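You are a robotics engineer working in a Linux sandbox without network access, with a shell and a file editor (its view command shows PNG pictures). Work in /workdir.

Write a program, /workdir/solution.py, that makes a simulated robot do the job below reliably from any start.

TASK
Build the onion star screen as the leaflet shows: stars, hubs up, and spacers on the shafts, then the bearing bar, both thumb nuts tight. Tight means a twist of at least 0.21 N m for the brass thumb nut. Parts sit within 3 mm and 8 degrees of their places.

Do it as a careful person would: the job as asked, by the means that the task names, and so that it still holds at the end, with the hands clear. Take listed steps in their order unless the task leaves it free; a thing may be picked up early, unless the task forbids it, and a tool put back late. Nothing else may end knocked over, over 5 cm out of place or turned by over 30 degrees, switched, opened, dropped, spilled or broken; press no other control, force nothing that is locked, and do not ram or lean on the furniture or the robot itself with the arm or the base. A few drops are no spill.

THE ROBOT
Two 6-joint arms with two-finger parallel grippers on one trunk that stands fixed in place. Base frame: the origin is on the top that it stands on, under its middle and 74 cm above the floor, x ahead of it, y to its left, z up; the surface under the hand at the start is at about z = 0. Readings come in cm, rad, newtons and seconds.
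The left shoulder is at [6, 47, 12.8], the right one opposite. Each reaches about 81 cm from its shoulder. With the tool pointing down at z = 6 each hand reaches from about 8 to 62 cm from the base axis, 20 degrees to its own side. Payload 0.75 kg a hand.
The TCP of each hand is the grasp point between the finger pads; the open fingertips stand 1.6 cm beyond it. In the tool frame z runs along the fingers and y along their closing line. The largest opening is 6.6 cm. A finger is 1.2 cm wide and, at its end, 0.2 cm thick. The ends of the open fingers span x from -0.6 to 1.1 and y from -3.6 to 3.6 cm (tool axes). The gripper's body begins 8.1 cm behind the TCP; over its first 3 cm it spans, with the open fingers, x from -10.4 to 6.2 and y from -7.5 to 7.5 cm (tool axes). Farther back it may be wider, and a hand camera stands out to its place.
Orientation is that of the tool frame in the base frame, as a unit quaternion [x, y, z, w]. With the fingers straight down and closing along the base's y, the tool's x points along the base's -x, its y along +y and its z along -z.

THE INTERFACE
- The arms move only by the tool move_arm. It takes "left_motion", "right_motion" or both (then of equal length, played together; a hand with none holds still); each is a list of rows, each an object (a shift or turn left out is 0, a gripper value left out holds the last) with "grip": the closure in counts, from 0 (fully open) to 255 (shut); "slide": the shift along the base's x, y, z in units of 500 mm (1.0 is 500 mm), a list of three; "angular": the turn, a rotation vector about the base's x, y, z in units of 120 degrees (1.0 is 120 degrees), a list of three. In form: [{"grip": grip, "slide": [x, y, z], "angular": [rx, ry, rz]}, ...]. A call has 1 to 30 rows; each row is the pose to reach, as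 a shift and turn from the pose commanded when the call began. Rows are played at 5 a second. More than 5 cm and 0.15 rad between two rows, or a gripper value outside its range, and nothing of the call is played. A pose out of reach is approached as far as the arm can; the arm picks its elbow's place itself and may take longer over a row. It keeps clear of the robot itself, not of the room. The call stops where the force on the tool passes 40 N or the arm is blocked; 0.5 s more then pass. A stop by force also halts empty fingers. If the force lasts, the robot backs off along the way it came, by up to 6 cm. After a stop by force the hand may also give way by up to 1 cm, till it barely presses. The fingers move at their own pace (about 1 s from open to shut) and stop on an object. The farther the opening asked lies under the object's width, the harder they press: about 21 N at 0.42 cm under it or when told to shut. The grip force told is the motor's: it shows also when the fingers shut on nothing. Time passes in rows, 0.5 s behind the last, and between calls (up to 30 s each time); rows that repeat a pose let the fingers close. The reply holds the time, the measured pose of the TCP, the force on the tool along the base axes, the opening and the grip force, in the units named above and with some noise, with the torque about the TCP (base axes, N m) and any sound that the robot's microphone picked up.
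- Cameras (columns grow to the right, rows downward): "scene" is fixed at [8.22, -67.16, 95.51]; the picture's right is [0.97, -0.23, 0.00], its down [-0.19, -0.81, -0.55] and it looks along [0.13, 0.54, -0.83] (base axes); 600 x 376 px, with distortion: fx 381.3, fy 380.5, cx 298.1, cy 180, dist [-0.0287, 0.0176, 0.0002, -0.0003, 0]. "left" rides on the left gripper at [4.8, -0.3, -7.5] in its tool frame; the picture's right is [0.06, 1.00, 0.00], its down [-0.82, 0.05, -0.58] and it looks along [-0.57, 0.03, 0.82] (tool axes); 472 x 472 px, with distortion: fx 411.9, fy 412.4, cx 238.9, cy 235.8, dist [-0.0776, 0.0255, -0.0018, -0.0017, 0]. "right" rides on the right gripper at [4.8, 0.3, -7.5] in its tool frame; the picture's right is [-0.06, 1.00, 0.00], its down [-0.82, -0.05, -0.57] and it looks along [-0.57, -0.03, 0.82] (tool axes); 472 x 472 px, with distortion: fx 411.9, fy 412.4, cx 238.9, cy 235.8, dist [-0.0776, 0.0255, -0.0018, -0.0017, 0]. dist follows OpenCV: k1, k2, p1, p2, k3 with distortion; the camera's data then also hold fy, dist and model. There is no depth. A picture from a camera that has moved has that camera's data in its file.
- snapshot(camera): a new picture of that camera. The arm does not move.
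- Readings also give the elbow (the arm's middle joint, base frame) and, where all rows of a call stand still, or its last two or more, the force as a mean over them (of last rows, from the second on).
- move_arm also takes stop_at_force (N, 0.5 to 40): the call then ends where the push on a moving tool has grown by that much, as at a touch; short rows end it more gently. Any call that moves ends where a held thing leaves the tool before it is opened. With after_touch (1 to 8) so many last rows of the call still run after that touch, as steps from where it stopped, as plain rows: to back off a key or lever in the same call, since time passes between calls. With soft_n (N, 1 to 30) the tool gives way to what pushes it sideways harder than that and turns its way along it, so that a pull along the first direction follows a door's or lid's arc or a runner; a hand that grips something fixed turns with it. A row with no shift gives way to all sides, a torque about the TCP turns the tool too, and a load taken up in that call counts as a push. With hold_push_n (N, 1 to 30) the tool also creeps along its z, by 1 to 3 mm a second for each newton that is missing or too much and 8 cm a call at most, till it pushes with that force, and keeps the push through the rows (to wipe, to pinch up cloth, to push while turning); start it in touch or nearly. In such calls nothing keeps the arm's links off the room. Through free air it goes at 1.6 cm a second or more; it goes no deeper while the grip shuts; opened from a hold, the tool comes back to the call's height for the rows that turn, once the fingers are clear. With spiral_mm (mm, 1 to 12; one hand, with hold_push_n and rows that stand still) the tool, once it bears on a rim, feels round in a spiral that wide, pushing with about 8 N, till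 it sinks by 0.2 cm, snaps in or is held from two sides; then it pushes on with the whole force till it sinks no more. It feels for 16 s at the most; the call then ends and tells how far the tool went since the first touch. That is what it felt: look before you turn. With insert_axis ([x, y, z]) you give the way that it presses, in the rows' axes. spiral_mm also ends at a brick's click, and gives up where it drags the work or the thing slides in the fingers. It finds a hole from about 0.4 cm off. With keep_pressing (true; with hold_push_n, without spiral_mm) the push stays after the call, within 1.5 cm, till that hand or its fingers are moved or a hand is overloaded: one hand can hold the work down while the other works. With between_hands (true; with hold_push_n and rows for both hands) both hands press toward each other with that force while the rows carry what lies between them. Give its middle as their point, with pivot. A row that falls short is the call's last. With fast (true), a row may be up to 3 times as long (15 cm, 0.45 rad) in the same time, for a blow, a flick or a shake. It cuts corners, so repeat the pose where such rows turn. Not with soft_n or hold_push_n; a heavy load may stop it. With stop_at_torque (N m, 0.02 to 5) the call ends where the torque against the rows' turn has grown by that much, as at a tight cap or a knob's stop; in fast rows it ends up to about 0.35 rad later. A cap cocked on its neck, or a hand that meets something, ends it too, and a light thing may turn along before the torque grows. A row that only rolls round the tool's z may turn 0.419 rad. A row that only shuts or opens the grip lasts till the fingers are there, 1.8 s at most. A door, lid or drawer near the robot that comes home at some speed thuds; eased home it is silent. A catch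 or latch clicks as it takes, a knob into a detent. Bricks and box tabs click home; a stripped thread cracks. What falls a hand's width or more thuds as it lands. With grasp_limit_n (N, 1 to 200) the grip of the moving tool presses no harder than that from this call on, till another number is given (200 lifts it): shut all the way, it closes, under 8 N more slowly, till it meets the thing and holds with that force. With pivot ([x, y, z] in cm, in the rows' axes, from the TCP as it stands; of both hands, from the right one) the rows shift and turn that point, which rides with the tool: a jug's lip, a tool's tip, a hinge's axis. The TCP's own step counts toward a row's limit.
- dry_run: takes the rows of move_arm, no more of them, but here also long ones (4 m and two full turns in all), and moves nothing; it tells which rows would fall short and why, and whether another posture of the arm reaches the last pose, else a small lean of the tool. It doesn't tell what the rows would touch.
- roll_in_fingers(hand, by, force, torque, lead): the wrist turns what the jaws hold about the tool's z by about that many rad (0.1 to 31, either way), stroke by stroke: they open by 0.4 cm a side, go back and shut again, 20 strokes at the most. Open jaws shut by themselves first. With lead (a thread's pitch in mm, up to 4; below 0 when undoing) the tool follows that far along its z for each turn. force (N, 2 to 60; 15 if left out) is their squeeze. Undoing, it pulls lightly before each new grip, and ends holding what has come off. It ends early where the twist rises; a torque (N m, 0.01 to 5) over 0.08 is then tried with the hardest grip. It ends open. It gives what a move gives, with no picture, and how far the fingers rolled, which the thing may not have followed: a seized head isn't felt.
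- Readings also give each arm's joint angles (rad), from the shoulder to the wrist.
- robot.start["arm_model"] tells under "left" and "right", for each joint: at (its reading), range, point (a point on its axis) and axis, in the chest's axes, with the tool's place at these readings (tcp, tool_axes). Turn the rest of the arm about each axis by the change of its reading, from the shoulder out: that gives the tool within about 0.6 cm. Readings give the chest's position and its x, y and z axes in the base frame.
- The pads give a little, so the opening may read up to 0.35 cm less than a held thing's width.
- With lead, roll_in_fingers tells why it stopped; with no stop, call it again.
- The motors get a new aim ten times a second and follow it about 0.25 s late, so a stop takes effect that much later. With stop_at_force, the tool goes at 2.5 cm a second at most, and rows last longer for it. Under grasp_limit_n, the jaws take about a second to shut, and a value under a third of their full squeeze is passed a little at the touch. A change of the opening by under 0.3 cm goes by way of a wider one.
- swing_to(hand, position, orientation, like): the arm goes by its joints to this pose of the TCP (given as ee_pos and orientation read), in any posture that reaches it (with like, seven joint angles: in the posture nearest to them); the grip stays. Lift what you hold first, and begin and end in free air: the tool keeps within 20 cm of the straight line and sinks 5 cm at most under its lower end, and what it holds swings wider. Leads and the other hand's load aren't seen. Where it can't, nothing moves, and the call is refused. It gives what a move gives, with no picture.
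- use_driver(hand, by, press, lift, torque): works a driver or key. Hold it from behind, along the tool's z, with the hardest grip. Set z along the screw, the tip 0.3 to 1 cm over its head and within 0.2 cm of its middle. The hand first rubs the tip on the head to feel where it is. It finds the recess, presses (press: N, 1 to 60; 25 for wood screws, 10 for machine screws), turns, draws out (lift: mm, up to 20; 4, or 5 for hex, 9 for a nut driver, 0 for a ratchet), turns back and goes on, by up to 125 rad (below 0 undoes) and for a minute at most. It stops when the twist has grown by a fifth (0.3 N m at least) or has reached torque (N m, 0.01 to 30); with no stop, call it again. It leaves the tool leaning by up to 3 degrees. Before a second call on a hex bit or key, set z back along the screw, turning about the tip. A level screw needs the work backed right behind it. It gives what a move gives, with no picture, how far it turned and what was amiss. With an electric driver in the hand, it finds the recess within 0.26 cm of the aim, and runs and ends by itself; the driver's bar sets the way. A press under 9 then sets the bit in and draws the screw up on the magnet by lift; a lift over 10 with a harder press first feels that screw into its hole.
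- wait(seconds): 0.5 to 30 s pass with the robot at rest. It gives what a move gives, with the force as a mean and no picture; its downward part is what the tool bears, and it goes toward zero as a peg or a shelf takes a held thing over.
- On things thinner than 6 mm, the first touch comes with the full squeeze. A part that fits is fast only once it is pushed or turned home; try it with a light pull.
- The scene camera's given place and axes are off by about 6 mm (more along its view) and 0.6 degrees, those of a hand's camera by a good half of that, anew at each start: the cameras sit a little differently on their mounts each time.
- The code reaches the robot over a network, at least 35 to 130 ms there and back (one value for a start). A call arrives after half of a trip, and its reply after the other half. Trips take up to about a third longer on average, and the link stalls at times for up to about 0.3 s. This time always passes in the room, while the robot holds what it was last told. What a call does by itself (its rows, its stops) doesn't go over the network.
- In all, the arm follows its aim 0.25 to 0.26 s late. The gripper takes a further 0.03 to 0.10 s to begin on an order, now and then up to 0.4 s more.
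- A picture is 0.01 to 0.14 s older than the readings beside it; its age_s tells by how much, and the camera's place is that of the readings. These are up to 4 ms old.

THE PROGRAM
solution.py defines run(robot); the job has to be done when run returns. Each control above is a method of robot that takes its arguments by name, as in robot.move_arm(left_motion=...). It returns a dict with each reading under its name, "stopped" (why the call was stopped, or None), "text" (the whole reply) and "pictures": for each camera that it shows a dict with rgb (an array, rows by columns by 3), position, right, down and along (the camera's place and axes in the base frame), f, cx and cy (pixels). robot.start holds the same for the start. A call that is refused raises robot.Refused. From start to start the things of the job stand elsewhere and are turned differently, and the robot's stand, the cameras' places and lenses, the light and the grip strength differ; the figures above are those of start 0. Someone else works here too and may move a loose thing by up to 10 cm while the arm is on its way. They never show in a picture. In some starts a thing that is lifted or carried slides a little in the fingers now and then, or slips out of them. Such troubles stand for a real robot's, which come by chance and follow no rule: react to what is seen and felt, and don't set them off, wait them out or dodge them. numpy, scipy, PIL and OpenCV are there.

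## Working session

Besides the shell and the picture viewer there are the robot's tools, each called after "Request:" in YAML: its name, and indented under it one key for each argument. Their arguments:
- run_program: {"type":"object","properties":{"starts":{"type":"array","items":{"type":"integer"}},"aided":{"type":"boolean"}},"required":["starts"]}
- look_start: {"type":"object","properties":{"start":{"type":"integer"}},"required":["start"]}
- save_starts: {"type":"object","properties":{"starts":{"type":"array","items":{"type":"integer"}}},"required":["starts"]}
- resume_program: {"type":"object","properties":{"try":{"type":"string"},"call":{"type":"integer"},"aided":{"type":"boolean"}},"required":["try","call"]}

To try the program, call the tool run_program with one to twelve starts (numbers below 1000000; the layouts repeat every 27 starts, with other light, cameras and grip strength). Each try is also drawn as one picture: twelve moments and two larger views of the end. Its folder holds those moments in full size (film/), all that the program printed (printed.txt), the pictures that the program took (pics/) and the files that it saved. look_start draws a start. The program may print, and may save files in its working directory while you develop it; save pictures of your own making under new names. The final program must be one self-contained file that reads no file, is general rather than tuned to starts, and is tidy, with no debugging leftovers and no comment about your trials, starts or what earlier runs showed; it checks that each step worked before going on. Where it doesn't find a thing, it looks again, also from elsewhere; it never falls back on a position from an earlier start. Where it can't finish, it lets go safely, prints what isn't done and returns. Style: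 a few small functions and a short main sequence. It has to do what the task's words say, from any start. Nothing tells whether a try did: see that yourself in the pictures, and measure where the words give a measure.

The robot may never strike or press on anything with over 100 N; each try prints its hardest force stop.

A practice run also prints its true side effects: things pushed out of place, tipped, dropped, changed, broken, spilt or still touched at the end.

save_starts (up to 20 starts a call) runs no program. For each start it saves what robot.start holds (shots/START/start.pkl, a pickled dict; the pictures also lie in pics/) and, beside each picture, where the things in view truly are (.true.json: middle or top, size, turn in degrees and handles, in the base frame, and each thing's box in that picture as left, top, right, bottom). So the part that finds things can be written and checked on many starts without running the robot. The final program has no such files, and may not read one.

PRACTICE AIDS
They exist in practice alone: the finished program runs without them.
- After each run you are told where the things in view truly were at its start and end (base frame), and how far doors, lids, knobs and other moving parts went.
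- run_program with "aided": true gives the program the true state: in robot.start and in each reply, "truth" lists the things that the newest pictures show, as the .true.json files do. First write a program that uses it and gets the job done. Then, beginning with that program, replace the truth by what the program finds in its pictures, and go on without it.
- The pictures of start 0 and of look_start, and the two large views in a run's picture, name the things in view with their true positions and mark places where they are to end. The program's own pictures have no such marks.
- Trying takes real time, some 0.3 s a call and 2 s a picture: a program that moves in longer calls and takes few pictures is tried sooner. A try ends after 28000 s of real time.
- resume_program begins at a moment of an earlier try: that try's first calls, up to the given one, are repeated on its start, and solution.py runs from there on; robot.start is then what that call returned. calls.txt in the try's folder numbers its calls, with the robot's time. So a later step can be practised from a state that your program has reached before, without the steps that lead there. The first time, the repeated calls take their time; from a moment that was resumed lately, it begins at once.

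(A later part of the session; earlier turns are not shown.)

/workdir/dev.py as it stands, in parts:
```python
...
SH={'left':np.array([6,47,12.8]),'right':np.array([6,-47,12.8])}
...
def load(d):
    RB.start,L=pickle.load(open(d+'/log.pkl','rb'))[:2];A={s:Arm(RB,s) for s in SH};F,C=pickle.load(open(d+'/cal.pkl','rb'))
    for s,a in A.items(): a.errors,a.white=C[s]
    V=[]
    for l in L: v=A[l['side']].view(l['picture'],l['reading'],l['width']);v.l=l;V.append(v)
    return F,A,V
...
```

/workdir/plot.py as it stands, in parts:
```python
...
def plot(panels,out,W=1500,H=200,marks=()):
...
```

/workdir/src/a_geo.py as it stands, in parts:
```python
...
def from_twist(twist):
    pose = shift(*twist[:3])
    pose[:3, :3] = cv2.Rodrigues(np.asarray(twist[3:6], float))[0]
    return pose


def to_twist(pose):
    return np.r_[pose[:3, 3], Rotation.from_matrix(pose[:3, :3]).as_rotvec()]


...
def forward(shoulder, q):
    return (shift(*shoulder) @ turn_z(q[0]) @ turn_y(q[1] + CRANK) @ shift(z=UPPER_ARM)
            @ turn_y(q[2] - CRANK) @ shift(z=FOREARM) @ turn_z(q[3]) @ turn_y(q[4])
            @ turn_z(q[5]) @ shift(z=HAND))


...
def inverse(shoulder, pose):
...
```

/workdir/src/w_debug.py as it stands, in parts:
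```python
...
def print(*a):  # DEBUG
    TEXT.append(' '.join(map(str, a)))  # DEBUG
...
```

Request:
run_program:
  starts: [2,4,24,26]

```text
start 2: the program ran to its end; ended at 737 s after 420 calls; force stops 0; side effects: none; picture: runs/021_start2/film.png
truly, at the start (base frame, cm): cleaning star middle [10.3, 22.2, 1.1], turned 172.0 degrees; hex spacer middle [17.2, -7.8, 1.1], turned 108.0 degrees; cleaning star middle [27.5, -25.9, 1.1], turned -34.0 degrees; hex spacer middle [22.7, 17.2, 1.1], turned 103.0 degrees; cleaning star middle [34.8, 14.6, 1.1], turned -12.0 degrees; hex spacer middle [43.5, 1.2, 1.1], turned 58.0 degrees; cleaning star middle [38.5, -44.1, 1.1], turned -92.0 degrees; hex spacer middle [18.2, -22.7, 1.1], turned 21.0 degrees; cleaning star middle [20.7, 7.2, 1.1], turned -40.0 degrees; hex spacer middle [41.5, -16.1, 1.1], turned -125.0 degrees; cleaning star middle [11.6, -34.3, 1.1], turned -151.0 degrees; hex spacer middle [23.6, -10.9, 1.1], turned -158.0 degrees; cleaning star middle [45.1, -27.5, 1.1], turned -52.0 degrees; hex spacer middle [50.7, 0.3, 1.1], turned 104.0 degrees; cleaning star middle [29.6, 26.1, 1.1], turned 3.0 degrees; bearing bar middle [48.6, 19.7, 1.8], turned -93.0 degrees
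truly, at the end (base frame, cm): cleaning star middle [32.5, -0.1, 7.3], turned -149.0 degrees; hex spacer middle [32.5, -6.0, 7.3], turned 90.0 degrees; cleaning star middle [27.5, -25.9, 1.1], turned -34.0 degrees; hex spacer middle [32.5, -0.1, 5.1], turned 90.0 degrees; cleaning star middle [32.5, -6.0, 5.1], turned -30.0 degrees; hex spacer middle [32.5, -0.1, 9.5], turned 90.0 degrees; cleaning star middle [32.5, -11.9, 2.9], turned -30.0 degrees; hex spacer middle [32.5, -11.9, 9.5], turned 30.0 degrees; cleaning star middle [20.7, 7.2, 1.1], turned -40.0 degrees; hex spacer middle [32.5, -11.9, 5.1], turned -91.0 degrees; cleaning star middle [11.6, -34.3, 1.1], turned -151.0 degrees; hex spacer middle [32.5, -6.0, 2.9], turned 150.0 degrees; cleaning star middle [32.5, -11.9, 7.3], turned -31.0 degrees; hex spacer middle [50.7, 0.3, 1.1], turned 104.0 degrees; cleaning star middle [32.5, -0.1, 2.9], turned -30.0 degrees; bearing bar middle [48.6, 19.7, 1.8], turned -93.0 degrees
Trying again: the green star isn't in the fingers.
Trying again: the green star isn't in the fingers.
Trying again: the green star isn't in the fingers.
Trying again: the green star isn't in the fingers.
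Trying again: the green star isn't in the fingers.
Trying again: the green star isn't in the fingers.

    work(Counting(robot))  # DEBUG
    ~~~~^^^^^^^^^^^^^^^^^
  File "solution.py", line 1293, in work
    fill(bench, seat)
    ~~~~^^^^^^^^^^^^^
  File "solution.py", line 1287, in fill
    raise Trouble(f"a {seat.kind.name} couldn't be fitted")
<run_path>.Trouble: a green star couldn't be fitted

start 4: the program ran to its end; ended at 1048 s after 601 calls; force stops 0; side effects: none; picture: runs/021_start4/film.png
truly, at the start (base frame, cm): cleaning star middle [9.2, 20.2, 1.1], turned 6.0 degrees; hex spacer middle [28.7, 19.5, 1.1], turned 143.0 degrees; cleaning star middle [27.4, -16.8, 1.1], turned -8.0 degrees; hex spacer middle [35.8, -11.8, 1.1], turned -162.0 degrees; cleaning star middle [38.2, 20.9, 1.1], turned -42.0 degrees; hex spacer middle [26.4, -3.8, 1.1], turned -61.0 degrees; cleaning star middle [42.1, -35.5, 1.1], turned 39.0 degrees; hex spacer middle [37.8, -25.1, 1.1], turned -93.0 degrees; cleaning star middle [22.1, 10.0, 1.1], turned -81.0 degrees; hex spacer middle [49.0, 2.0, 1.1], turned -108.0 degrees; cleaning star middle [21.5, -34.1, 1.1], turned -59.0 degrees; hex spacer middle [38.1, -18.9, 1.1], turned -116.0 degrees; cleaning star middle [60.6, -29.2, 1.1], turned 128.0 degrees; hex spacer middle [47.4, -14.9, 1.1], turned 80.0 degrees; cleaning star middle [38.6, 45.8, 1.1], turned -164.0 degrees; bearing bar middle [49.5, 29.5, 1.8], turned -90.0 degrees
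truly, at the end (base frame, cm): cleaning star middle [32.5, 9.9, 7.3], turned 30.0 degrees; hex spacer middle [32.5, 9.9, 5.1], turned -150.0 degrees; cleaning star middle [32.5, -1.9, 11.6], turned -30.0 degrees; hex spacer middle [32.5, -1.9, 5.1], turned -150.0 degrees; cleaning star middle [32.5, 4.0, 5.1], turned -30.0 degrees; hex spacer middle [32.5, 4.0, 2.9], turned -150.0 degrees; cleaning star middle [32.5, -1.9, 2.9], turned 90.0 degrees; hex spacer middle [32.5, -1.9, 9.4], turned -90.0 degrees; cleaning star middle [32.5, 9.9, 11.6], turned -89.0 degrees; hex spacer middle [32.5, 4.0, 7.3], turned -150.0 degrees; cleaning star middle [32.5, 4.0, 9.4], turned -89.0 degrees; cleaning star middle [32.5, -1.9, 7.3], turned -150.0 degrees; hex spacer middle [32.5, 9.9, 9.4], turned 150.0 degrees; cleaning star middle [32.5, 9.9, 2.9], turned 150.0 degrees; bearing bar middle [32.5, 4.1, 13.4], turned -90.0 degrees; brass thumb nut middle [29.3, -24.3, 1.4], turned 61.0 degrees
KEY heard thud 937.2
Trying again: the thumb nut isn't on its stud.
Trying again: the thumb nut isn't where it was.
Trying again: the thumb nut isn't where it was.
Trying again: the thumb nut isn't where it was.
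Trying again: the thumb nut isn't where it was.
n
    work(Counting(robot))  # DEBUG
    ~~~~^^^^^^^^^^^^^^^^^
  File "solution.py", line 1293, in work
    fill(bench, seat)
    ~~~~^^^^^^^^^^^^^
  File "solution.py", line 1287, in fill
    raise Trouble(f"a {seat.kind.name} couldn't be fitted")
<run_path>.Trouble: a thumb nut couldn't be fitted

start 24: the program ran to its end; ended at 1292 s after 720 calls; force stops 0; side effects: none; picture: runs/021_start24/film.png
truly, at the start (base frame, cm): cleaning star middle [15.9, 29.0, 1.1], turned 140.0 degrees; hex spacer middle [25.7, 2.8, 1.1], turned 21.0 degrees; cleaning star middle [20.6, -27.7, 1.1], turned 108.0 degrees; hex spacer middle [41.9, 7.9, 1.1], turned 58.0 degrees; cleaning star middle [34.4, 21.5, 1.1], turned -76.0 degrees; hex spacer middle [49.1, -17.4, 1.1], turned 107.0 degrees; cleaning star middle [40.8, -48.2, 1.1], turned -20.0 degrees; cleaning star middle [11.8, -1.2, 1.1], turned -173.0 degrees; hex spacer middle [24.5, -14.0, 1.1], turned 126.0 degrees; cleaning star middle [29.0, -40.8, 1.1], turned -112.0 degrees; hex spacer middle [64.8, 20.7, 1.1], turned 11.0 degrees; cleaning star middle [37.2, -22.8, 1.1], turned -82.0 degrees; hex spacer middle [49.5, -23.2, 1.1], turned 153.0 degrees; cleaning star middle [38.9, 36.0, 1.1], turned 111.0 degrees; bearing bar middle [49.1, 21.0, 1.8], turned -89.0 degrees; brass thumb nut middle [16.6, -19.1, 0.8], turned -137.0 degrees
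truly, at the end (base frame, cm): cleaning star middle [32.5, -0.1, 7.3], turned -150.0 degrees; hex spacer middle [32.5, -11.9, 5.1], turned -90.0 degrees; cleaning star middle [32.5, -11.9, 7.3], turned 90.0 degrees; hex spacer middle [32.5, -0.1, 9.4], turned 30.0 degrees; cleaning star middle [32.5, -6.0, 5.1], turned -90.0 degrees; hex spacer middle [32.5, -6.0, 7.3], turned 90.0 degrees; cleaning star middle [32.5, -11.9, 2.9], turned 30.0 degrees; hex spacer middle [32.5, -11.9, 9.5], turned 30.0 degrees; cleaning star middle [32.5, -0.1, 11.6], turned -90.0 degrees; hex spacer middle [32.5, -6.0, 2.9], turned 91.0 degrees; cleaning star middle [32.5, -6.0, 9.4], turned -89.0 degrees; hex spacer middle [32.5, -0.1, 5.1], turned -30.0 degrees; cleaning star middle [32.5, -11.9, 11.6], turned -91.0 degrees; hex spacer middle [32.5, -6.0, 11.6], turned -150.0 degrees; cleaning star middle [32.5, -0.1, 2.9], turned 90.0 degrees; bearing bar middle [32.6, -6.1, 13.4], turned -90.0 degrees
ALL DONE

start 26: the program ran to its end; ended at 1442 s after 790 calls; force stops 0; side effects: none; picture: runs/021_start26/film.png
truly, at the start (base frame, cm): cleaning star middle [14.1, 33.2, 1.1], turned -167.0 degrees; cleaning star middle [20.6, -31.2, 1.1], turned -123.0 degrees; cleaning star middle [36.3, 21.8, 1.1], turned 168.0 degrees; hex spacer middle [40.6, 3.1, 1.1], turned -127.0 degrees; cleaning star middle [43.0, -44.7, 1.1], turned -61.0 degrees; hex spacer middle [54.7, -33.2, 1.1], turned 2.0 degrees; cleaning star middle [7.7, 13.6, 1.1], turned -29.0 degrees; hex spacer middle [39.5, -6.2, 1.1], turned 23.0 degrees; cleaning star middle [26.9, -46.2, 1.1], turned -115.0 degrees; cleaning star middle [43.5, -24.9, 1.1], turned 176.0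 degrees; hex spacer middle [40.9, -14.6, 1.1], turned 158.0 degrees; cleaning star middle [29.1, 37.8, 1.1], turned -19.0 degrees; bearing bar middle [48.8, 19.7, 1.8], turned -93.0 degrees; brass thumb nut middle [31.2, -25.0, 0.8], turned -119.0 degrees; brass thumb nut middle [42.7, -32.6, 0.8], turned -80.0 degrees; wooden rest middle [48.8, 19.7, 0.7], turned -93.0 degrees
truly, at the end (base frame, cm): cleaning star middle [32.5, -0.1, 7.3], turned -90.0 degrees; cleaning star middle [32.5, -11.9, 7.3], turned -149.0 degrees; hex spacer middle [32.5, -0.1, 9.4], turned -90.0 degrees; cleaning star middle [32.5, -6.0, 5.1], turned 150.0 degrees; hex spacer middle [32.5, -0.1, 5.1], turned 150.0 degrees; cleaning star middle [32.5, -11.9, 2.9], turned -30.0 degrees; cleaning star middle [32.5, -0.1, 11.6], turned -30.0 degrees; hex spacer middle [32.5, -6.0, 2.9], turned 30.0 degrees; cleaning star middle [32.5, -6.0, 9.4], turned -30.0 degrees; cleaning star middle [32.5, -0.1, 2.9], turned -29.0 degrees; bearing bar middle [32.5, -6.0, 13.4], turned -90.0 degrees; brass thumb nut middle [32.5, 5.8, 14.6], turned -95.0 degrees; wooden rest middle [48.8, 19.7, 0.7], turned -93.0 degrees
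ALL DONE
```

```bash
cd /workdir; export OMP_NUM_THREADS=1; grep -B8 -m1 "Trying" runs/021_start2/log.txt | cut -c1-150; grep -B9 -m1 "thud" runs/021_start4/log.txt | cut -c1-150; cat > t4.py <<'E'
from dev import *
def jac(sh,q):
    T=forward(sh,q);J=[]
    for d in np.eye(6)*1e-5:
        U=forward(sh,q+d);J.append(np.r_[(U-T)[:3,3]/100,to_twist(U@inv(T))[3:]]/1e-5)
    return np.array(J)
def moves(d):
    d='/workdir/runs/%03d_start%s'%(int(d.split('_')[0]),d.split('_')[1])
    st,L,C,M=pickle.load(open(d+'/log.pkl','rb'));cur={}
    rd=lambda p,o: from_twist(np.r_[p,Rotation.from_quat(o).as_rotvec()])
    for s in SH: cur[s]=rd(st[s+'_ee_pos'],st[s+'_orientation'])
    for m in M:
        s=m['side'];r=m['reply'];R=rd(r['ee_pos'],r['orientation']);c=cur[s].copy()
        c[:3,3]+=(m['end']-m['start'])[:3,3];c[:3,:3]=(m['end']@inv(m['start']))[:3,:3]@c[:3,:3]
        if r['stopped']: c=R
        cur[s]=c;m['q']=inverse(SH[s],R);m['lag']=inverse(SH[s],c)-m['q'];m['R']=R;m['C']=c
        m['tau']=jac(SH[s],m['q'])@np.r_[r['contact_force'],r['moment']]
    return M
if __name__=='__main__':
  for d in sys.argv[1:]:
    M=moves(d)
    for s in SH:
        m=[x for x in M if x['side']==s and not x['reply']['stopped']]
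        lag,tau,way=(np.array([x[k] for x in m]) for k in ('lag','tau','way'))
        o=[]
        for j in range(6):
            A=np.c_[tau[:,j],np.ones(len(m))];c=np.linalg.lstsq(A,lag[:,j],rcond=None)[0]
            free=np.array([x['tag'][1] in('travel','settle','survey') and abs(x['way'][j])==1 for x in m])
            f=np.linalg.lstsq(np.c_[way[free,j],np.ones(free.sum())],lag[free,j],rcond=None)[0]
            o.append([-1/c[0],c[1]*1e3,np.std(A@c-lag[:,j])*1e3,f[0]*1e3,np.std(lag[free,j]-f[0]*way[free,j])*1e3])
        print(d,s,*[n+str(x.round(1).tolist()) for n,x in zip(('kp','b','res','LAG','sd'),np.array(o).T)])
E
python t4.py 21_2 21_4 21_24 21_26
```

```text
== green star [0.  8.4] from [ 11.4 -34.5]  t 573.6
CHECK 11 green star call 341
  [98] inspect [11.54, -34.38, 0.15, -0.0, 0.1, -1.6] moved [0.12, 0.07, 0.33] 0.65
  [98] plan right 4.49 heading -161.56 tilt 32.0
  [98] settle 1 [[0.01, -0.06, 0.14]]
  [99] pre [0.04, 0.06, -0.09, -0.1, -0.1, 0.1] 0.84
  [99] down [-0.02, -0.13, 2.12] [0.4, 1.0, 3.3]
  [100] hold [-0.19, -0.17, -0.26, 0.2, -0.1, 1.6] sup 0.0 w 0.0 24.8
Trying again: the green star isn't in the fingers.
  [131] pre [-0.02, 0.0, -0.0, 0.0, 0.1, 0.1] 0.98
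  [131] down [-0.12, -0.01, -0.01] [1.2, 0.4, 3.0]
  [132] hold [0.16, 0.03, -0.02, 0.1, 0.5, -9.4] sup 0.98 w 2.7 33.0
  [133] hold [-0.0, 0.0, 0.0, 0.0, -0.0, 0.0] sup 0.96 w 2.7 32.7
  [133] settle 8 [[-0.09, 0.1, -0.21], [-0.11, 0.09, -0.21]]
  [134] hold [-0.01, -0.0, 0.01, -0.0, 0.1, -0.0] sup 0.96 w 2.7 32.7
  [134] sink 14.67 [-0.02, -0.12, 0.08, -0.4, 0.0, -0.2] [2.5, 3.5, 2.2] 1.0
  [134] sink 14.37 [-0.03, -0.06, 0.06, -0.3, 0.0, -0.2] [2.1, 4.0, 6.4] 1.0
  [134] WIGGLED 14.37 [0.02, -0.01, 0.27, -0.1, -0.2, -0.1] [5.5, 8.1, 1.8]
KEY heard thud 937.2
21_2 left kp[634.8, 285.8, 571.8, -117.8, 1127.3, 40.1] b[-6.8, -3.5, -1.3, 15.6, -12.3, -11.0] res[3.7, 15.4, 10.7, 8.4, 12.5, 10.6] LAG[0.0, 14.4, 5.7, 0.3, 5.0, 1.0] sd[4.0, 9.7, 11.2, 9.2, 11.5, 11.5]
21_2 right kp[183.5, -80.1, -139.1, -15.9, 20.4, -5.7] b[12.5, 81.1, 30.0, -2.3, -114.7, -3.3] res[8.8, 136.0, 43.2, 35.8, 161.9, 60.6] LAG[1.6, 22.1, -17.8, 14.1, 31.0, 28.3] sd[8.5, 127.1, 47.0, 29.5, 148.1, 51.8]
21_4 left kp[415.1, 219.9, 436.7, 91.4, -1506.3, 127.5] b[-5.9, -3.3, -2.0, 11.1, -9.5, -9.2] res[4.2, 9.1, 10.3, 7.1, 10.5, 7.8] LAG[0.5, 5.8, 4.3, -2.7, 3.3, -1.0] sd[4.0, 7.9, 10.6, 6.7, 10.0, 7.9]
21_4 right kp[576.3, 290.8, 326.7, -145.9, -495.0, 15.0] b[9.5, 0.7, -4.9, -18.5, -14.4, 14.7] res[5.0, 14.5, 13.3, 12.7, 15.3, 15.1] LAG[-0.2, 12.7, 8.3, -2.5, 6.0, 0.1] sd[4.9, 10.1, 14.3, 10.9, 15.4, 15.2]
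21_24 left kp[622.5, 234.9, 744.0, -128.7, -309679.8, 10.0] b[-4.9, -4.4, -3.9, 10.3, -14.6, -3.6] res[6.6, 15.4, 17.2, 15.6, 18.7, 15.0] LAG[0.8, 13.4, 4.5, -2.2, 4.6, -1.7] sd[6.0, 10.5, 16.3, 14.5, 13.8, 14.2]
21_24 right kp[408.2, 190.1, 255.7, 140.3, -453.6, -74.2] b[6.4, -2.9, -0.1, -10.5, -14.9, 11.3] res[7.1, 12.3, 13.4, 12.7, 16.9, 11.5] LAG[2.1, 6.7, 10.0, -0.4, 8.0, -0.4] sd[5.9, 10.7, 14.8, 11.2, 17.2, 11.4]
21_26 left kp[257.5, 253.5, 413.7, -169.1, -564.2, 12.3] b[-3.4, -8.2, 1.4, 7.3, -13.9, -4.2] res[7.3, 16.6, 16.3, 15.8, 16.6, 13.4] LAG[1.0, 12.7, 8.1, -1.4, 4.9, -1.8] sd[7.9, 10.5, 12.1, 16.1, 11.9, 12.4]
21_26 right kp[575.6, 170.0, 488.4, 166.0, 1069.6, -17.4] b[6.2, -3.7, 6.2, -9.6, -18.6, 10.1] res[6.4, 12.4, 15.3, 12.3, 18.0, 9.8] LAG[0.9, 5.6, 7.5, 0.2, 7.2, 0.5] sd[5.2, 11.3, 16.1, 11.3, 18.6, 9.1]
```

```bash
cd /workdir && export OMP_NUM_THREADS=1; cat plot.py | head -30; python - <<'E'
from t4 import *
M=moves('21_2')
for m in M:
    if m['pic']==99 and m['tag'][1]=='pick': print(m['reply'],m['q'],m['goal']);break
print({k for d in ('21_2','21_24','21_26') for m in moves(d) for k in m['reply']})
for d in ('21_24','21_26'):
  M=moves(d)
  for s in SH:
    m=[x for x in M if x['side']==s]
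    P=[(a,b) for a,b in zip(m,m[1:]) if abs(a['q']-b['q']).max()<.12 and not b['reply']['stopped'] and not a['reply']['stopped']]
    dl=np.array([b['lag']-a['lag'] for a,b in P]);dt=np.array([b['tau']-a['tau'] for a,b in P])
    c=(dl*dt).sum(0)/(dt*dt).sum(0);print(s,len(P),-1/c,np.std(dl-dt*c,0)*1e3,np.std(dl,0)*1e3,np.std(dt,0))
E
```

```text
import numpy as np,cv2
COL=[(200,0,0),(0,140,0),(0,0,220),(180,140,0),(180,0,180),(0,140,220),(0,0,0),(120,120,120)]
def plot(panels,out,W=1500,H=200,marks=()):
    ims=[]
    for name,Y in panels:
        Y=np.array(Y,float); Y=Y[:,None] if Y.ndim==1 else Y
        im=np.full((H,W,3),255,np.uint8);lo,hi=np.nanmin(Y),np.nanmax(Y);hi=hi+1e-9
        X=50+np.arange(len(Y))*(W-60)/max(1,len(Y)-1);f=lambda y:H-8-(y-lo)/(hi-lo)*(H-16)
        for m in marks: cv2.line(im,(int(X[m]),0),(int(X[m]),H),(200,200,200))
        if lo<0<hi: cv2.line(im,(50,int(f(0))),(W,int(f(0))),(200,200,200))
        for k in range(Y.shape[1]):
            cv2.polylines(im,[np.c_[X,f(np.nan_to_num(Y[:,k]))].astype(np.int32)],False,COL[k%8],1,cv2.LINE_AA)
        for t,y in((f'{hi:.3g}',14),(f'{lo:.3g}',H-4),(name,H//2)): cv2.putText(im,t,(0,y),0,0.45,(0,0,0))
        im[-1]=0;ims.append(im)
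    cv2.imwrite(out,np.vstack(ims))
{'stopped': None, 'time': 597.2, 'ee_pos': [12.11, -34.19, 5.37], 'orientation': [0.95, 0.142, -0.274, 0.047], 'contact_force': [0.4, 1.0, 3.3], 'moment': [-0.16, 0.12, 0.1], 'width': 4.16, 'grasp_force': 0.1, 'joint angles': [0.782, -0.145, 0.0, 2.496, 0.25, 1.312, -2.786], 'elbow': [7.1, -45.9, 43.31], 'right hand out of reach, approached as far as the arm can': "row 1 (row 1: the arm would meet the robot's body; short by 0.8 cm and 0.017 rad)", "right joints allow a turn about the tool's z of": [0.0, -0.175]} [ 0.783 -0.145  2.495  0.25   1.313 -2.785] [ 0.789 -0.08   2.518  0.253  1.225 -2.825]
{'grasp_force', 'mean force', 'stopped', 'joint angles', 'contact_force', 'right hand out of reach, approached as far as the arm can', 'stopped in row 3 (left hand)', "right joints allow a turn about the tool's z of", 'stopped in row 5 (right hand)', 'width', 'orientation', "left joints allow a turn about the tool's z of", 'stopped in row 5 (left hand)', 'stopped in row 3 (right hand)', 'time', 'stopped in row 4 (right hand)', 'stopped in row 4 (left hand)', 'elbow', 'ee_pos', 'moment'}
left 176 [ 871.558  208.15   774.849  344.942 2495.964   25.324] [2.501 6.945 6.835 3.711 6.017 4.933] [2.536 9.435 7.034 3.741 6.047 5.196] [0.369 1.273 1.49  0.162 0.939 0.042]
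right 183 [ 758.4    164.578  420.589  695.666 1088.29    52.89 ] [2.515 6.563 5.358 3.117 4.895 4.531] [ 2.558 10.61   6.014  3.124  4.952  4.614] [0.344 1.353 1.214 0.149 0.695 0.043]
left 207 [ 1418.294   263.785  1167.016   240.046 -4871.352    17.593] [2.583 8.028 7.257 3.365 6.054 5.279] [2.602 9.484 7.381 3.438 6.053 5.951] [0.448 1.311 1.726 0.168 1.059 0.049]
right 216 [11143.521   201.055   945.947   528.195   762.852    56.347] [2.379 6.543 5.626 3.243 4.777 4.668] [2.38  9.253 5.778 3.258 4.892 4.727] [0.339 1.303 1.373 0.161 0.694 0.041]
```

```bash
cd /workdir && export OMP_NUM_THREADS=1; python - <<'E'
from t4 import *
from plot import plot
for d in ('21_24','21_4'):
  M=moves(d)
  for s in SH:
    m=[x for x in M if x['side']==s]
    for x in m: x['e']=(x['C']-x['R'])[:3,3];x['A']=-(jac(SH[s],x['q'])[:,:3]*x['tau'][:,None]).T*100
    P=[(a,b) for a,b in zip(m,m[1:]) if abs(a['q']-b['q']).max()<.12 and not b['reply']['stopped'] and not a['reply']['stopped']]
    de=np.concatenate([b['e']-a['e'] for a,b in P]);dA=np.vstack([b['A']-a['A'] for a,b in P])[:,:5]
    c=np.linalg.lstsq(dA,de,rcond=None)[0];print(s,1/c,(de-dA@c).reshape(-1,3).std(0),de.reshape(-1,3).std(0))
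M=moves('21_24');m=[x for x in M if x['side']=='right']
plot([('e',[(x['C']-x['R'])[:3,3] for x in m]),('rot',[to_twist(x['C']@inv(x['R']))[3:] for x in m]),('C-mine',[(x['C']-x['end'])[:3,3] for x in m]),('tau012',[x['tau'][:3] for x in m]),('tau345',[x['tau'][3:] for x in m]),('z',[x['R'][2,3] for x in m])],'view/a.png',H=170)
E
```

```text
left [2177.691  126.183 -261.063  157.17   152.081] [0.13  0.121 0.289] [0.125 0.104 0.527]
right [1279.366  123.833 -536.776  229.929  349.383] [0.122 0.118 0.265] [0.127 0.128 0.557]
left [ 764.628  182.319 -460.559 1090.27   384.966] [0.124 0.104 0.254] [0.123 0.104 0.445]
right [6268.114  123.853 -269.76    97.653  206.209] [0.151 0.12  0.256] [0.136 0.099 0.515]
```

View /workdir/view/a.png

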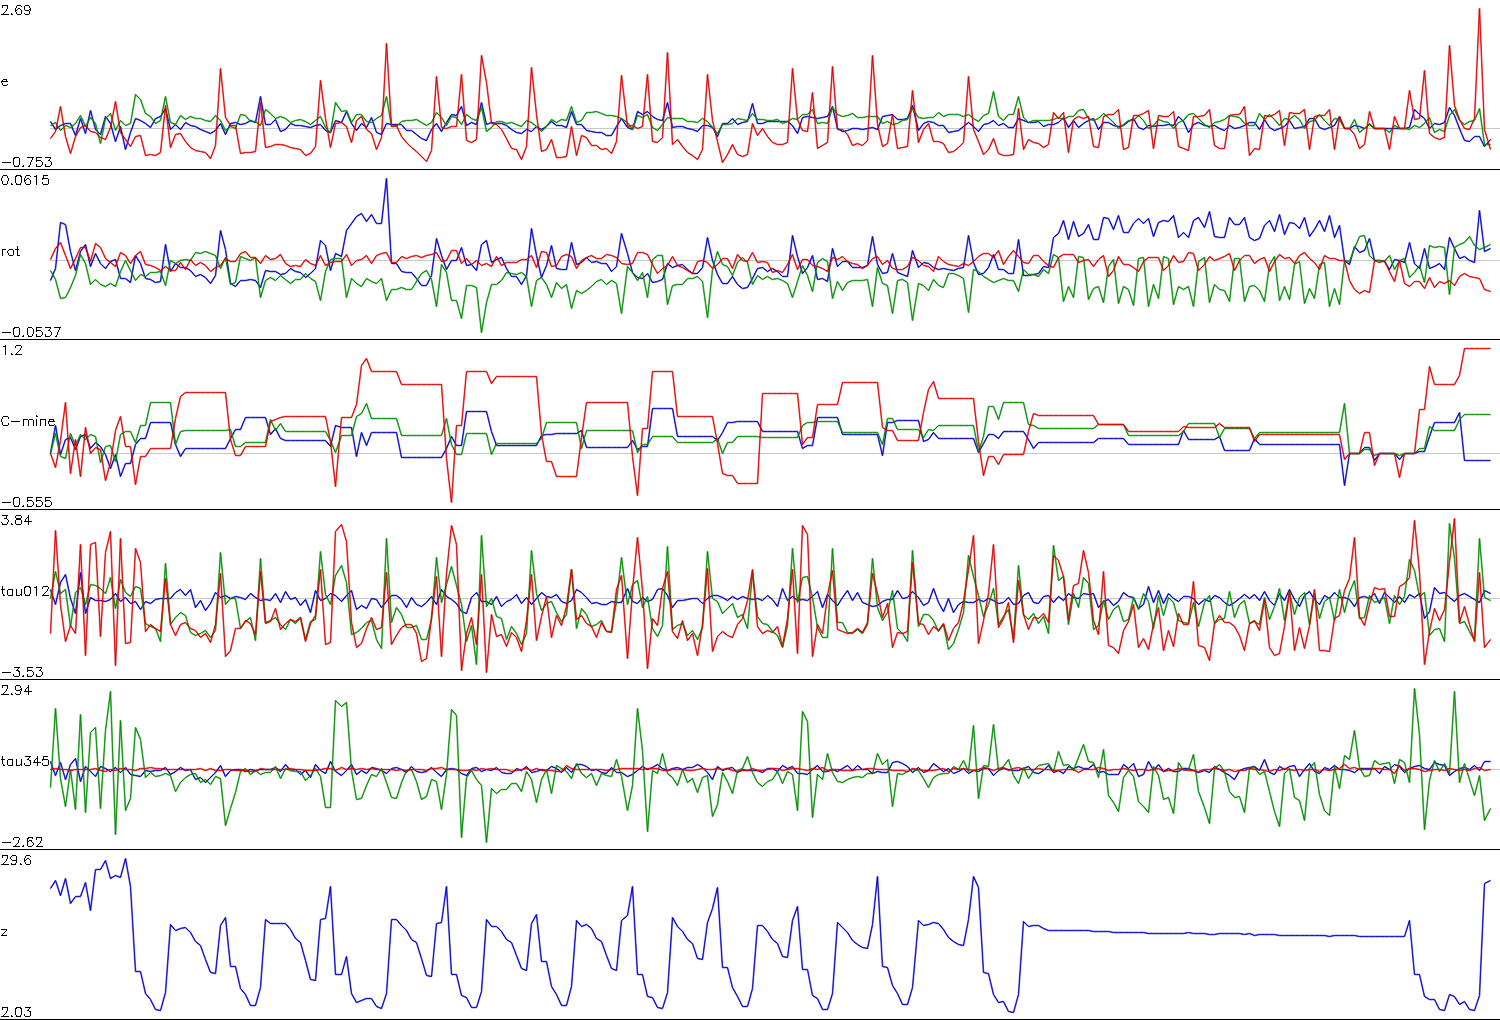

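```bash
cd /workdir && ls && wc -l src/* && cat build.sh && cat src/a_geo.py src/b_fit.py src/c_shapes.py
```

```text
base.py
build.sh
cal1.py
dev.py
ed.py
geo1.pkl
geo1.py
geo2.pkl
geo2.py
geo3.py
geo4.pkl
geo4.py
geo5.pkl
geo5.py
geo6.py
kin.py
lib0.py
mg.py
mont.py
pics
pj.py
plot.py
resume.py
runs
sel.py
shots
shp.py
solution.py
src
start0
stats.py
sv.py
t1.py
t2.py
t3.py
t4.py
t_cal.py
view
vis0.py
  109 src/a_geo.py
  142 src/b_fit.py
   86 src/c_shapes.py
  147 src/d_arm.py
  141 src/e_find.py
   60 src/f_cal.py
  110 src/g_world.py
  124 src/h_plan.py
   83 src/i_look.py
   98 src/j_carry.py
  118 src/k_fit.py
   77 src/l_main.py
   34 src/w_debug.py
   74 src/x_arm0.py
   21 src/x_bar1.py
   45 src/x_exp1.py
   25 src/x_exp2.py
   16 src/x_exp3.py
   34 src/x_nut1.py
   34 src/x_nut2.py
   29 src/x_nut3.py
   22 src/x_nut4.py
  215 src/x_oldwork.py
 1844 total
#!/bin/bash
cd /workdir; cat src/[a-w]_*.py $@ > solution.py; python -c "import ast;ast.parse(open('solution.py').read())"; wc -l solution.py
import itertools
from contextlib import suppress
from dataclasses import dataclass
from functools import cache, partial

import cv2
import numpy as np
from numpy.linalg import inv, norm
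from scipy import ndimage
from scipy.optimize import least_squares
from scipy.spatial.transform import Rotation

# ---------------------------------------------------------------- poses (4 x 4, in cm and rad)

DEG = np.pi / 180
UP = np.array([0.0, 0.0, 1.0])


def shift(x=0.0, y=0.0, z=0.0):
    pose = np.eye(4)
    pose[:3, 3] = x, y, z
    return pose


def turn_x(angle):
    c, s = np.cos(angle), np.sin(angle)
    return np.array([[1, 0, 0, 0], [0, c, -s, 0], [0, s, c, 0], [0, 0, 0, 1]])


def turn_y(angle):
    c, s = np.cos(angle), np.sin(angle)
    return np.array([[c, 0, s, 0], [0, 1, 0, 0], [-s, 0, c, 0], [0, 0, 0, 1]])


def turn_z(angle):
    c, s = np.cos(angle), np.sin(angle)
    return np.array([[c, -s, 0, 0], [s, c, 0, 0], [0, 0, 1, 0], [0, 0, 0, 1]])


def from_twist(twist):
    pose = shift(*twist[:3])
    pose[:3, :3] = cv2.Rodrigues(np.asarray(twist[3:6], float))[0]
    return pose


def to_twist(pose):
    return np.r_[pose[:3, 3], Rotation.from_matrix(pose[:3, :3]).as_rotvec()]


def apply(pose, points):
    return np.asarray(points) @ pose[:3, :3].T + pose[:3, 3]


def raised(pose, height):
    return shift(z=height) @ pose


def yaw_of(pose):
    return np.arctan2(-pose[0, 1], pose[1, 1])


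def lean_of(pose):
    return np.arccos(np.clip(pose[2, 2], -1, 1))


def wrap(angle, period=2 * np.pi):
    return (angle + period / 2) % period - period / 2


def pointing(heading, tilt=0.0):
    """Tool turned to the heading, its fingers swung forward from straight down by the tilt."""
    return turn_z(heading) @ turn_y(np.pi - tilt)


def aiming(eye, target, heading):
    """Tool pose that has the hand camera at the eye, seeing the target between the fingertips."""
    upright = pointing(heading)
    swing = Rotation.align_vectors(np.subtract(target, eye), apply(upright, [-0.45, 0, 0.89]))[0]
    return from_twist(np.r_[eye, swing.as_rotvec()]) @ upright @ shift(-4.8, 0, 7.5)


# ---------------------------------------------------------------- kinematics

UPPER_ARM, FOREARM, HAND, CRANK = 30.585, 30.0, 19.97, 0.19596
JOINT_LOW = np.array([-2.9, -1.7, 0.55, -2.0, 0.2, -2.95])
JOINT_HIGH = np.array([2.9, 1.18, 2.95, 2.0, 2.15, 2.95])
FRICTION_LAG = np.array([3.5, 11.0, 10.0, 3.0, 6.0, 4.5]) / 1000


def forward(shoulder, q):
    return (shift(*shoulder) @ turn_z(q[0]) @ turn_y(q[1] + CRANK) @ shift(z=UPPER_ARM)
            @ turn_y(q[2] - CRANK) @ shift(z=FOREARM) @ turn_z(q[3]) @ turn_y(q[4])
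            @ turn_z(q[5]) @ shift(z=HAND))


def wrist_of(shoulder, pose):
    return pose[:3, 3] - HAND * pose[:3, 2] - shoulder


def inverse(shoulder, pose):
    x, y, z = wrist_of(shoulder, pose)
    cosine = (x * x + y * y + z * z - UPPER_ARM ** 2 - FOREARM ** 2) / (2 * UPPER_ARM * FOREARM)
    bend = np.arccos(np.clip(cosine, -1, 1))
    waist = np.arctan2(y, x)
    upper = np.arctan2(np.hypot(x, y), z) - np.arctan2(FOREARM * np.sin(bend), UPPER_ARM + FOREARM * np.cos(bend))
    m = (turn_z(waist) @ turn_y(upper + bend)).T @ pose
    return np.array([waist, upper - CRANK, bend + CRANK, np.arctan2(m[1, 2], m[0, 2]),
                     lean_of(m), np.arctan2(m[2, 1], -m[2, 0])])



# ---------------------------------------------------------------- fitting outlines to pictures
# An outline is an array of edge points. Each row holds a place, the edge's direction and the
# colour that is stronger on its left as the camera sees it (ANY where that isn't known).

ANY = np.zeros(3)
BRIGHT = np.ones(3) / 3
YELLOW = np.array([0.5, 0.5, -1.0])
ORANGE = np.array([0.6, 0.0, -0.6])
GREEN = np.array([-0.6, 1.0, -0.4])


@dataclass
class Fit:
    pose: np.ndarray
    support: float
    information: np.ndarray


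class View:
    """A hand camera's picture, scaled so that the table is white, and the pose of that camera."""

    def __init__(self, picture, camera, white):
        self.picture, self.camera = picture, camera
        self.image = cv2.GaussianBlur((picture["rgb"] / white).astype(np.float32), (0, 0), 0.8)
        self.open = np.zeros(self.image.shape[:2], np.uint8)
        self.open[3:-3, 3:-3] = 1

    def project(self, points, pose=np.eye(4)):
        local = apply(inv(self.camera) @ pose, points)
        x, y = np.moveaxis(local[..., :2] / np.maximum(local[..., 2:], 0.01), -1, 0)
        lens = self.picture
        k1, k2, p1, p2, _ = lens["dist"]
        r2 = np.minimum(x * x + y * y, 2.0)
        gain = 1 + k1 * r2 + k2 * r2 * r2 + np.clip(2 * p1 * y + 2 * p2 * x, -0.1, 0.1)
        return np.stack([lens["f"] * (x * gain + p2 * r2) + lens["cx"],
                         lens["fy"] * (y * gain + p1 * r2) + lens["cy"]], -1)

    def cover(self, points, pose):
        """Leave out the part of the picture that a convex body hides."""
        hull = cv2.convexHull(self.project(points, pose).clip(-5000, 5000).astype(np.int32))
        cv2.fillConvexPoly(self.open, hull, 0)
        cv2.polylines(self.open, [hull], True, 0, 10)

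    def shows(self, pixels):
        column, row = np.moveaxis(pixels.clip(0, len(self.open) - 1).astype(int), -1, 0)
        return self.open[row, column] > 0

    def colours(self, pixels):
        return cv2.remap(self.image, pixels.astype(np.float32), None, cv2.INTER_LINEAR,
                         borderMode=cv2.BORDER_REPLICATE)

    def match(self, shape, pose, reach):
        """For each edge point in view: its place, the picture's edge nearest to it, its normal, found or not."""
        edges = shape((inv(pose) @ self.camera)[:3, 3])
        pixels = self.project(edges[:, :3], pose)
        along = self.project(edges[:, :3] + 0.01 * edges[:, 3:6], pose) - pixels
        along /= norm(along, axis=1, keepdims=True) + 1e-12
        left = along[:, ::-1] * [1, -1]
        steps = np.arange(-reach - 1, reach + 1.01, 0.5)
        line = pixels[:, None] + left[:, None] * steps[:, None]
        profile = sum(self.colours(line + k * along[:, None]) for k in (-1.5, 0, 1.5)) / 3
        slope = (profile[:, 2:] - profile[:, :-2]) / (0.3 + 0.7 * profile[:, 1:-1].mean(2, keepdims=True))
        rise = np.where(edges[:, 6:].any(1, keepdims=True), (slope * edges[:, None, 6:]).sum(2),
                        norm(slope, axis=2) / 2)
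        peaks = (rise[:, 1:-1] >= rise[:, 2:]) & (rise[:, 1:-1] > rise[:, :-2]) & (rise[:, 1:-1] > 0.016)
        merit = peaks * rise[:, 1:-1] * np.exp(-(steps[2:-2] / reach) ** 2)
        best = merit.argmax(1)
        before, top, after = (rise[np.arange(len(best)), best + k] for k in range(3))
        offset = steps[best + 2] + 0.25 * (before - after) / np.minimum(before - 2 * top + after, -1e-9)
        targets = pixels + left * offset[:, None]
        shown, found = self.shows(pixels), peaks.any(1) & self.shows(targets)
        return edges[shown, :3], targets[shown], left[shown], found[shown]

    def fit(self, shape, guess, spread, reaches):
        """Move a shape onto the picture's edges. The spread tells how far off the guess may be, in its own axes."""
        pose, stiffness = guess, np.diag(1 / np.square(spread))
        for reach in reaches:
            points, targets, left, found = self.match(shape, pose, reach)
            if found.sum() < 10:
                return Fit(guess, 0.0, np.zeros((6, 6)))
            for _ in range(3):
                misses = np.array([((self.project(points, pose @ from_twist(nudge)) - targets) * left).sum(1)[found]
                                   for nudge in np.eye(7, 6) * 1e-4])
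                miss, slopes = misses[6], (misses[:6] - misses[6]) / 1e-4
                weighted = slopes / (1 + (4 * miss / reach) ** 2) / (0.5 * reach) ** 2
                information = weighted @ slopes.T
                pull = weighted @ miss + stiffness @ to_twist(inv(guess) @ pose)
                pose = pose @ from_twist(-np.linalg.solve(information + stiffness, pull))
        return Fit(pose, np.exp(-miss ** 2 / 2).sum() / len(found), information)


def straight(start, end, count, colour=ANY):
    start, span = np.array(start, float), np.subtract(end, start)
    places = start + span * (np.arange(count)[:, None] + 0.5) / count
    return np.c_[places, np.tile(np.r_[span / norm(span), colour], (count, 1))]


def arc(y, z, radius, count, colour=ANY, first=0.0, last=2 * np.pi):
    angles = first + (last - first) * (np.arange(count) + 0.5) / count
    c, s = np.cos(angles), np.sin(angles)
    return np.c_[radius * c, y + radius * s, np.full(count, z), -s, c, np.zeros(count), np.tile(colour, (count, 1))]


def chain(corners, z, gap, colour=ANY):
    return np.vstack([straight((*a, z), (*b, z), max(1, round(norm(np.subtract(b, a)) / gap)), colour)
                      for a, b in zip(corners, corners[1:])])


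def hexagon(radius, y=0.0):
    return [(radius * np.cos(k * np.pi / 3), y + radius * np.sin(k * np.pi / 3)) for k in range(7)]


def facing(edges, eye):
    return (eye[0] - edges[:, 0]) * edges[:, 4] > (eye[1] - edges[:, 1]) * edges[:, 3]


def silhouette(rim, foot, eye):
    """Outline of an upright prism: its top rim on the far side and its foot on the near side."""
    edges = rim.copy()
    edges[facing(rim, eye), 2] = foot
    return edges


def flanks(y, radius, foot, top, eye, count, colour=ANY):
    bearing = np.arctan2(eye[1] - y, eye[0])
    half = np.arccos(min(1.0, radius / np.hypot(eye[1] - y, eye[0])))
    right, left = ((radius * np.cos(a), y + radius * np.sin(a)) for a in (bearing + half, bearing - half))
    count = count if half > 1 else 0
    return np.vstack([straight((*right, foot), (*right, top), count, colour),
                      straight((*left, top), (*left, foot), count, colour)])


def unhidden(edges, eye, cylinders):
    """The edge points that none of the upright cylinders (y, radius, foot, top) hides."""
    for y, radius, foot, top in cylinders:
        ray, origin = eye - edges[:, :3], edges[:, :2] - [0, y]
        low, high = (np.clip((z - edges[:, 2]) / ray[:, 2], 0, 1) for z in (foot, top))
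        nearest = np.clip(-(origin * ray[:, :2]).sum(1) / (ray[:, :2] ** 2).sum(1), low, high)
        edges = edges[(high < 1e-4) | (norm(origin + nearest[:, None] * ray[:, :2], axis=1) > radius)]
    return edges


# ---------------------------------------------------------------- the kit
# Each thing has its origin under its middle. Hexagons have a corner on x; frame and bar run along y.

SHAFTS, POSTS = (-5.9, 0.0, 5.9), (-11.8, 11.8)
COLLAR_TOP, HEX_TOP, POST_TOP, SHAFT_TOP, STUD_TOP = 1.81, 12.27, 12.97, 14.2, 14.97
HUB_HEIGHT, BAR_HEIGHT, NUT_HEIGHT, REST_HEIGHT = 2.2, 0.8, 1.6, 1.4
BASE_CORNERS = np.array([(1, -1), (1, 1), (-1, 1), (-1, -1), (1, -1)]) * [4.43, 13.44]
BASE_RIM = chain(BASE_CORNERS, 1.35, 0.5, YELLOW)
UPRIGHTS = ([(y, 0.66, 1.9, HEX_TOP) for y in SHAFTS] + [(y, 0.42, HEX_TOP, 14.0) for y in SHAFTS]
            + [(y, 0.74, 1.4, 12.9) for y in POSTS] + [(y, 0.34, POST_TOP, 14.9) for y in POSTS])
STAR_ARM = np.array([(0.98, -1.24), (1.8, -1.35), (2.57, -1.22), (3.28, -0.81), (3.8, -0.24), (4.1, 0.36),
                     (3.77, 0.57), (3.29, -0.04), (2.75, -0.4), (2.13, -0.51), (1.57, -0.3)])
STAR_ARMS = [STAR_ARM @ turn_z(k * np.pi / 3)[:2, :2] for k in range(6)]
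STAR_RIM = np.vstack([chain(corners, 1.11, 0.3) for corners in STAR_ARMS])
BORE = chain(hexagon(0.845), HUB_HEIGHT, 0.12, -BRIGHT)
NUT_KNURL = chain([(1.45 + 0.05 * np.cos(18 * angle)) * turn_z(angle)[:2, 0]
                   for angle in np.linspace(0, 2 * np.pi, 109)], NUT_HEIGHT, 1)
BAR_RIM = np.vstack([chain(np.array(side) * k, BAR_HEIGHT, 0.5, BRIGHT) for k in (1, -1)
                     for side in ([(2.0, -12.5), (2.0, 12.5)], [(1, 13.5), (-1, 13.5)])])
BAR_HOLES = np.vstack([arc(y, BAR_HEIGHT, 0.525, 16, -BRIGHT) for y in SHAFTS]
                      + [arc(y, BAR_HEIGHT, 0.43, 12, -BRIGHT) for y in POSTS])
LEAFLET = np.array([(19.5, 21, 33.8), (0, 21, 0), (0, -21, 0), (19.5, -21, 33.8), (19.5, -21, 0), (19.5, 21, 0)])
FINGER = np.array([(-0.15, 0, 1.65), (0.9, 0, 1.65), (0.9, 0.2, 1.65), (2.05, 2.85, -4.5),
                   (-2.3, 0.6, -4.5), (-4, 1, -9), (-2, 5, -6)])


def base_shape(eye):
    collars = [silhouette(arc(y, COLLAR_TOP, 1.685, 28, -YELLOW), 1.35, eye) for y in SHAFTS]
    return unhidden(np.vstack([silhouette(BASE_RIM, 0.0, eye)] + collars), eye, UPRIGHTS)


def frame_shape(eye):
    edges = [flanks(y, 0.48, 13.0, 13.9, eye, 4) for y in SHAFTS]
    edges += [straight((*corner, 2.2), (*corner, 12.1), 12) for y in SHAFTS for corner in hexagon(0.81, y)[:6]]
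    edges += [chain(hexagon(0.81, y), HEX_TOP, 0.3) for y in SHAFTS]
    for y in POSTS:
        edges += [flanks(y, 0.79, 2.0, 12.8, eye, 20), flanks(y, 0.39, 13.4, 14.8, eye, 5), arc(y, POST_TOP, 0.79, 14)]
    return np.vstack([base_shape(eye), unhidden(np.vstack(edges), eye, UPRIGHTS)])


def star_outline(colour, eye):
    arms = unhidden(silhouette(STAR_RIM, 0.1, eye), eye, [(0, 1.5, 0, HUB_HEIGHT)])
    arms[:, 6:] = colour
    hub = arc(0, 2.15, 1.48, 40)
    return np.vstack([arms, hub[~facing(hub, eye)]])


def spacer_outline(eye):
    return np.vstack([silhouette(arc(0, 2.13, 1.49, 60, -BRIGHT), 0.06, eye), flanks(0, 1.49, 0.2, 2.0, eye, 6, -BRIGHT)])


def nut_outline(eye):
    return silhouette(arc(0, NUT_HEIGHT, 1.44, 70, YELLOW), 0.48, eye)


def nut_shape(eye):
    near = NUT_KNURL[NUT_KNURL[:, :2] @ eye[:2] > 2.1 + 0.45 * norm(eye[:2])]
    near[:, 2] = 0.5
    return np.vstack([NUT_KNURL, near, arc(0, NUT_HEIGHT, 0.428, 30)])


def with_holes(outline, holes):
    return outline, lambda eye: np.vstack([outline(eye), holes])


def bar_outline(eye):
    return np.vstack([BAR_RIM] + [arc(y, BAR_HEIGHT, 0.925, 24, ORANGE) for y in SHAFTS])


def block(xs, ys, zs, gap=0.9):
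    """Points on the faces of a box."""
    ticks = [np.linspace(low, high, int(np.ceil((high - low) / gap)) + 1) for low, high in (xs, ys, zs)]
    points = np.stack(np.meshgrid(*ticks), -1).reshape(-1, 3)
    return points[((points == points.min(0)) | (points == points.max(0))).any(1)]


@cache
def hand_body(opening):
    """Points on the hand, in the tool frame."""
    finger = np.vstack([block((-0.3 - 2.3 * t, 0.95 + 2.0 * t), (0.5 * t, 0.25 + 2.55 * t), (z, z))
                        for z in np.linspace(1.65, -7, 12) for t in [min(1, (1.65 - z) / 6.15)]]) + [0, opening / 2, 0]
    return np.vstack([finger, finger * [1, -1, 1], block((-3.5, 3), (-7.4, 7.4), (-9.8, -7)),
                      block((3, 6.2), (-1.2, 1.2), (-9.2, -7)), block((-11, -3.5), (-2.8, 2.8), (-13.5, -9.4)),
                      block((-3.5, 3.5), (-3.5, 3.5), (-23, -9.8), 1.8)])
```

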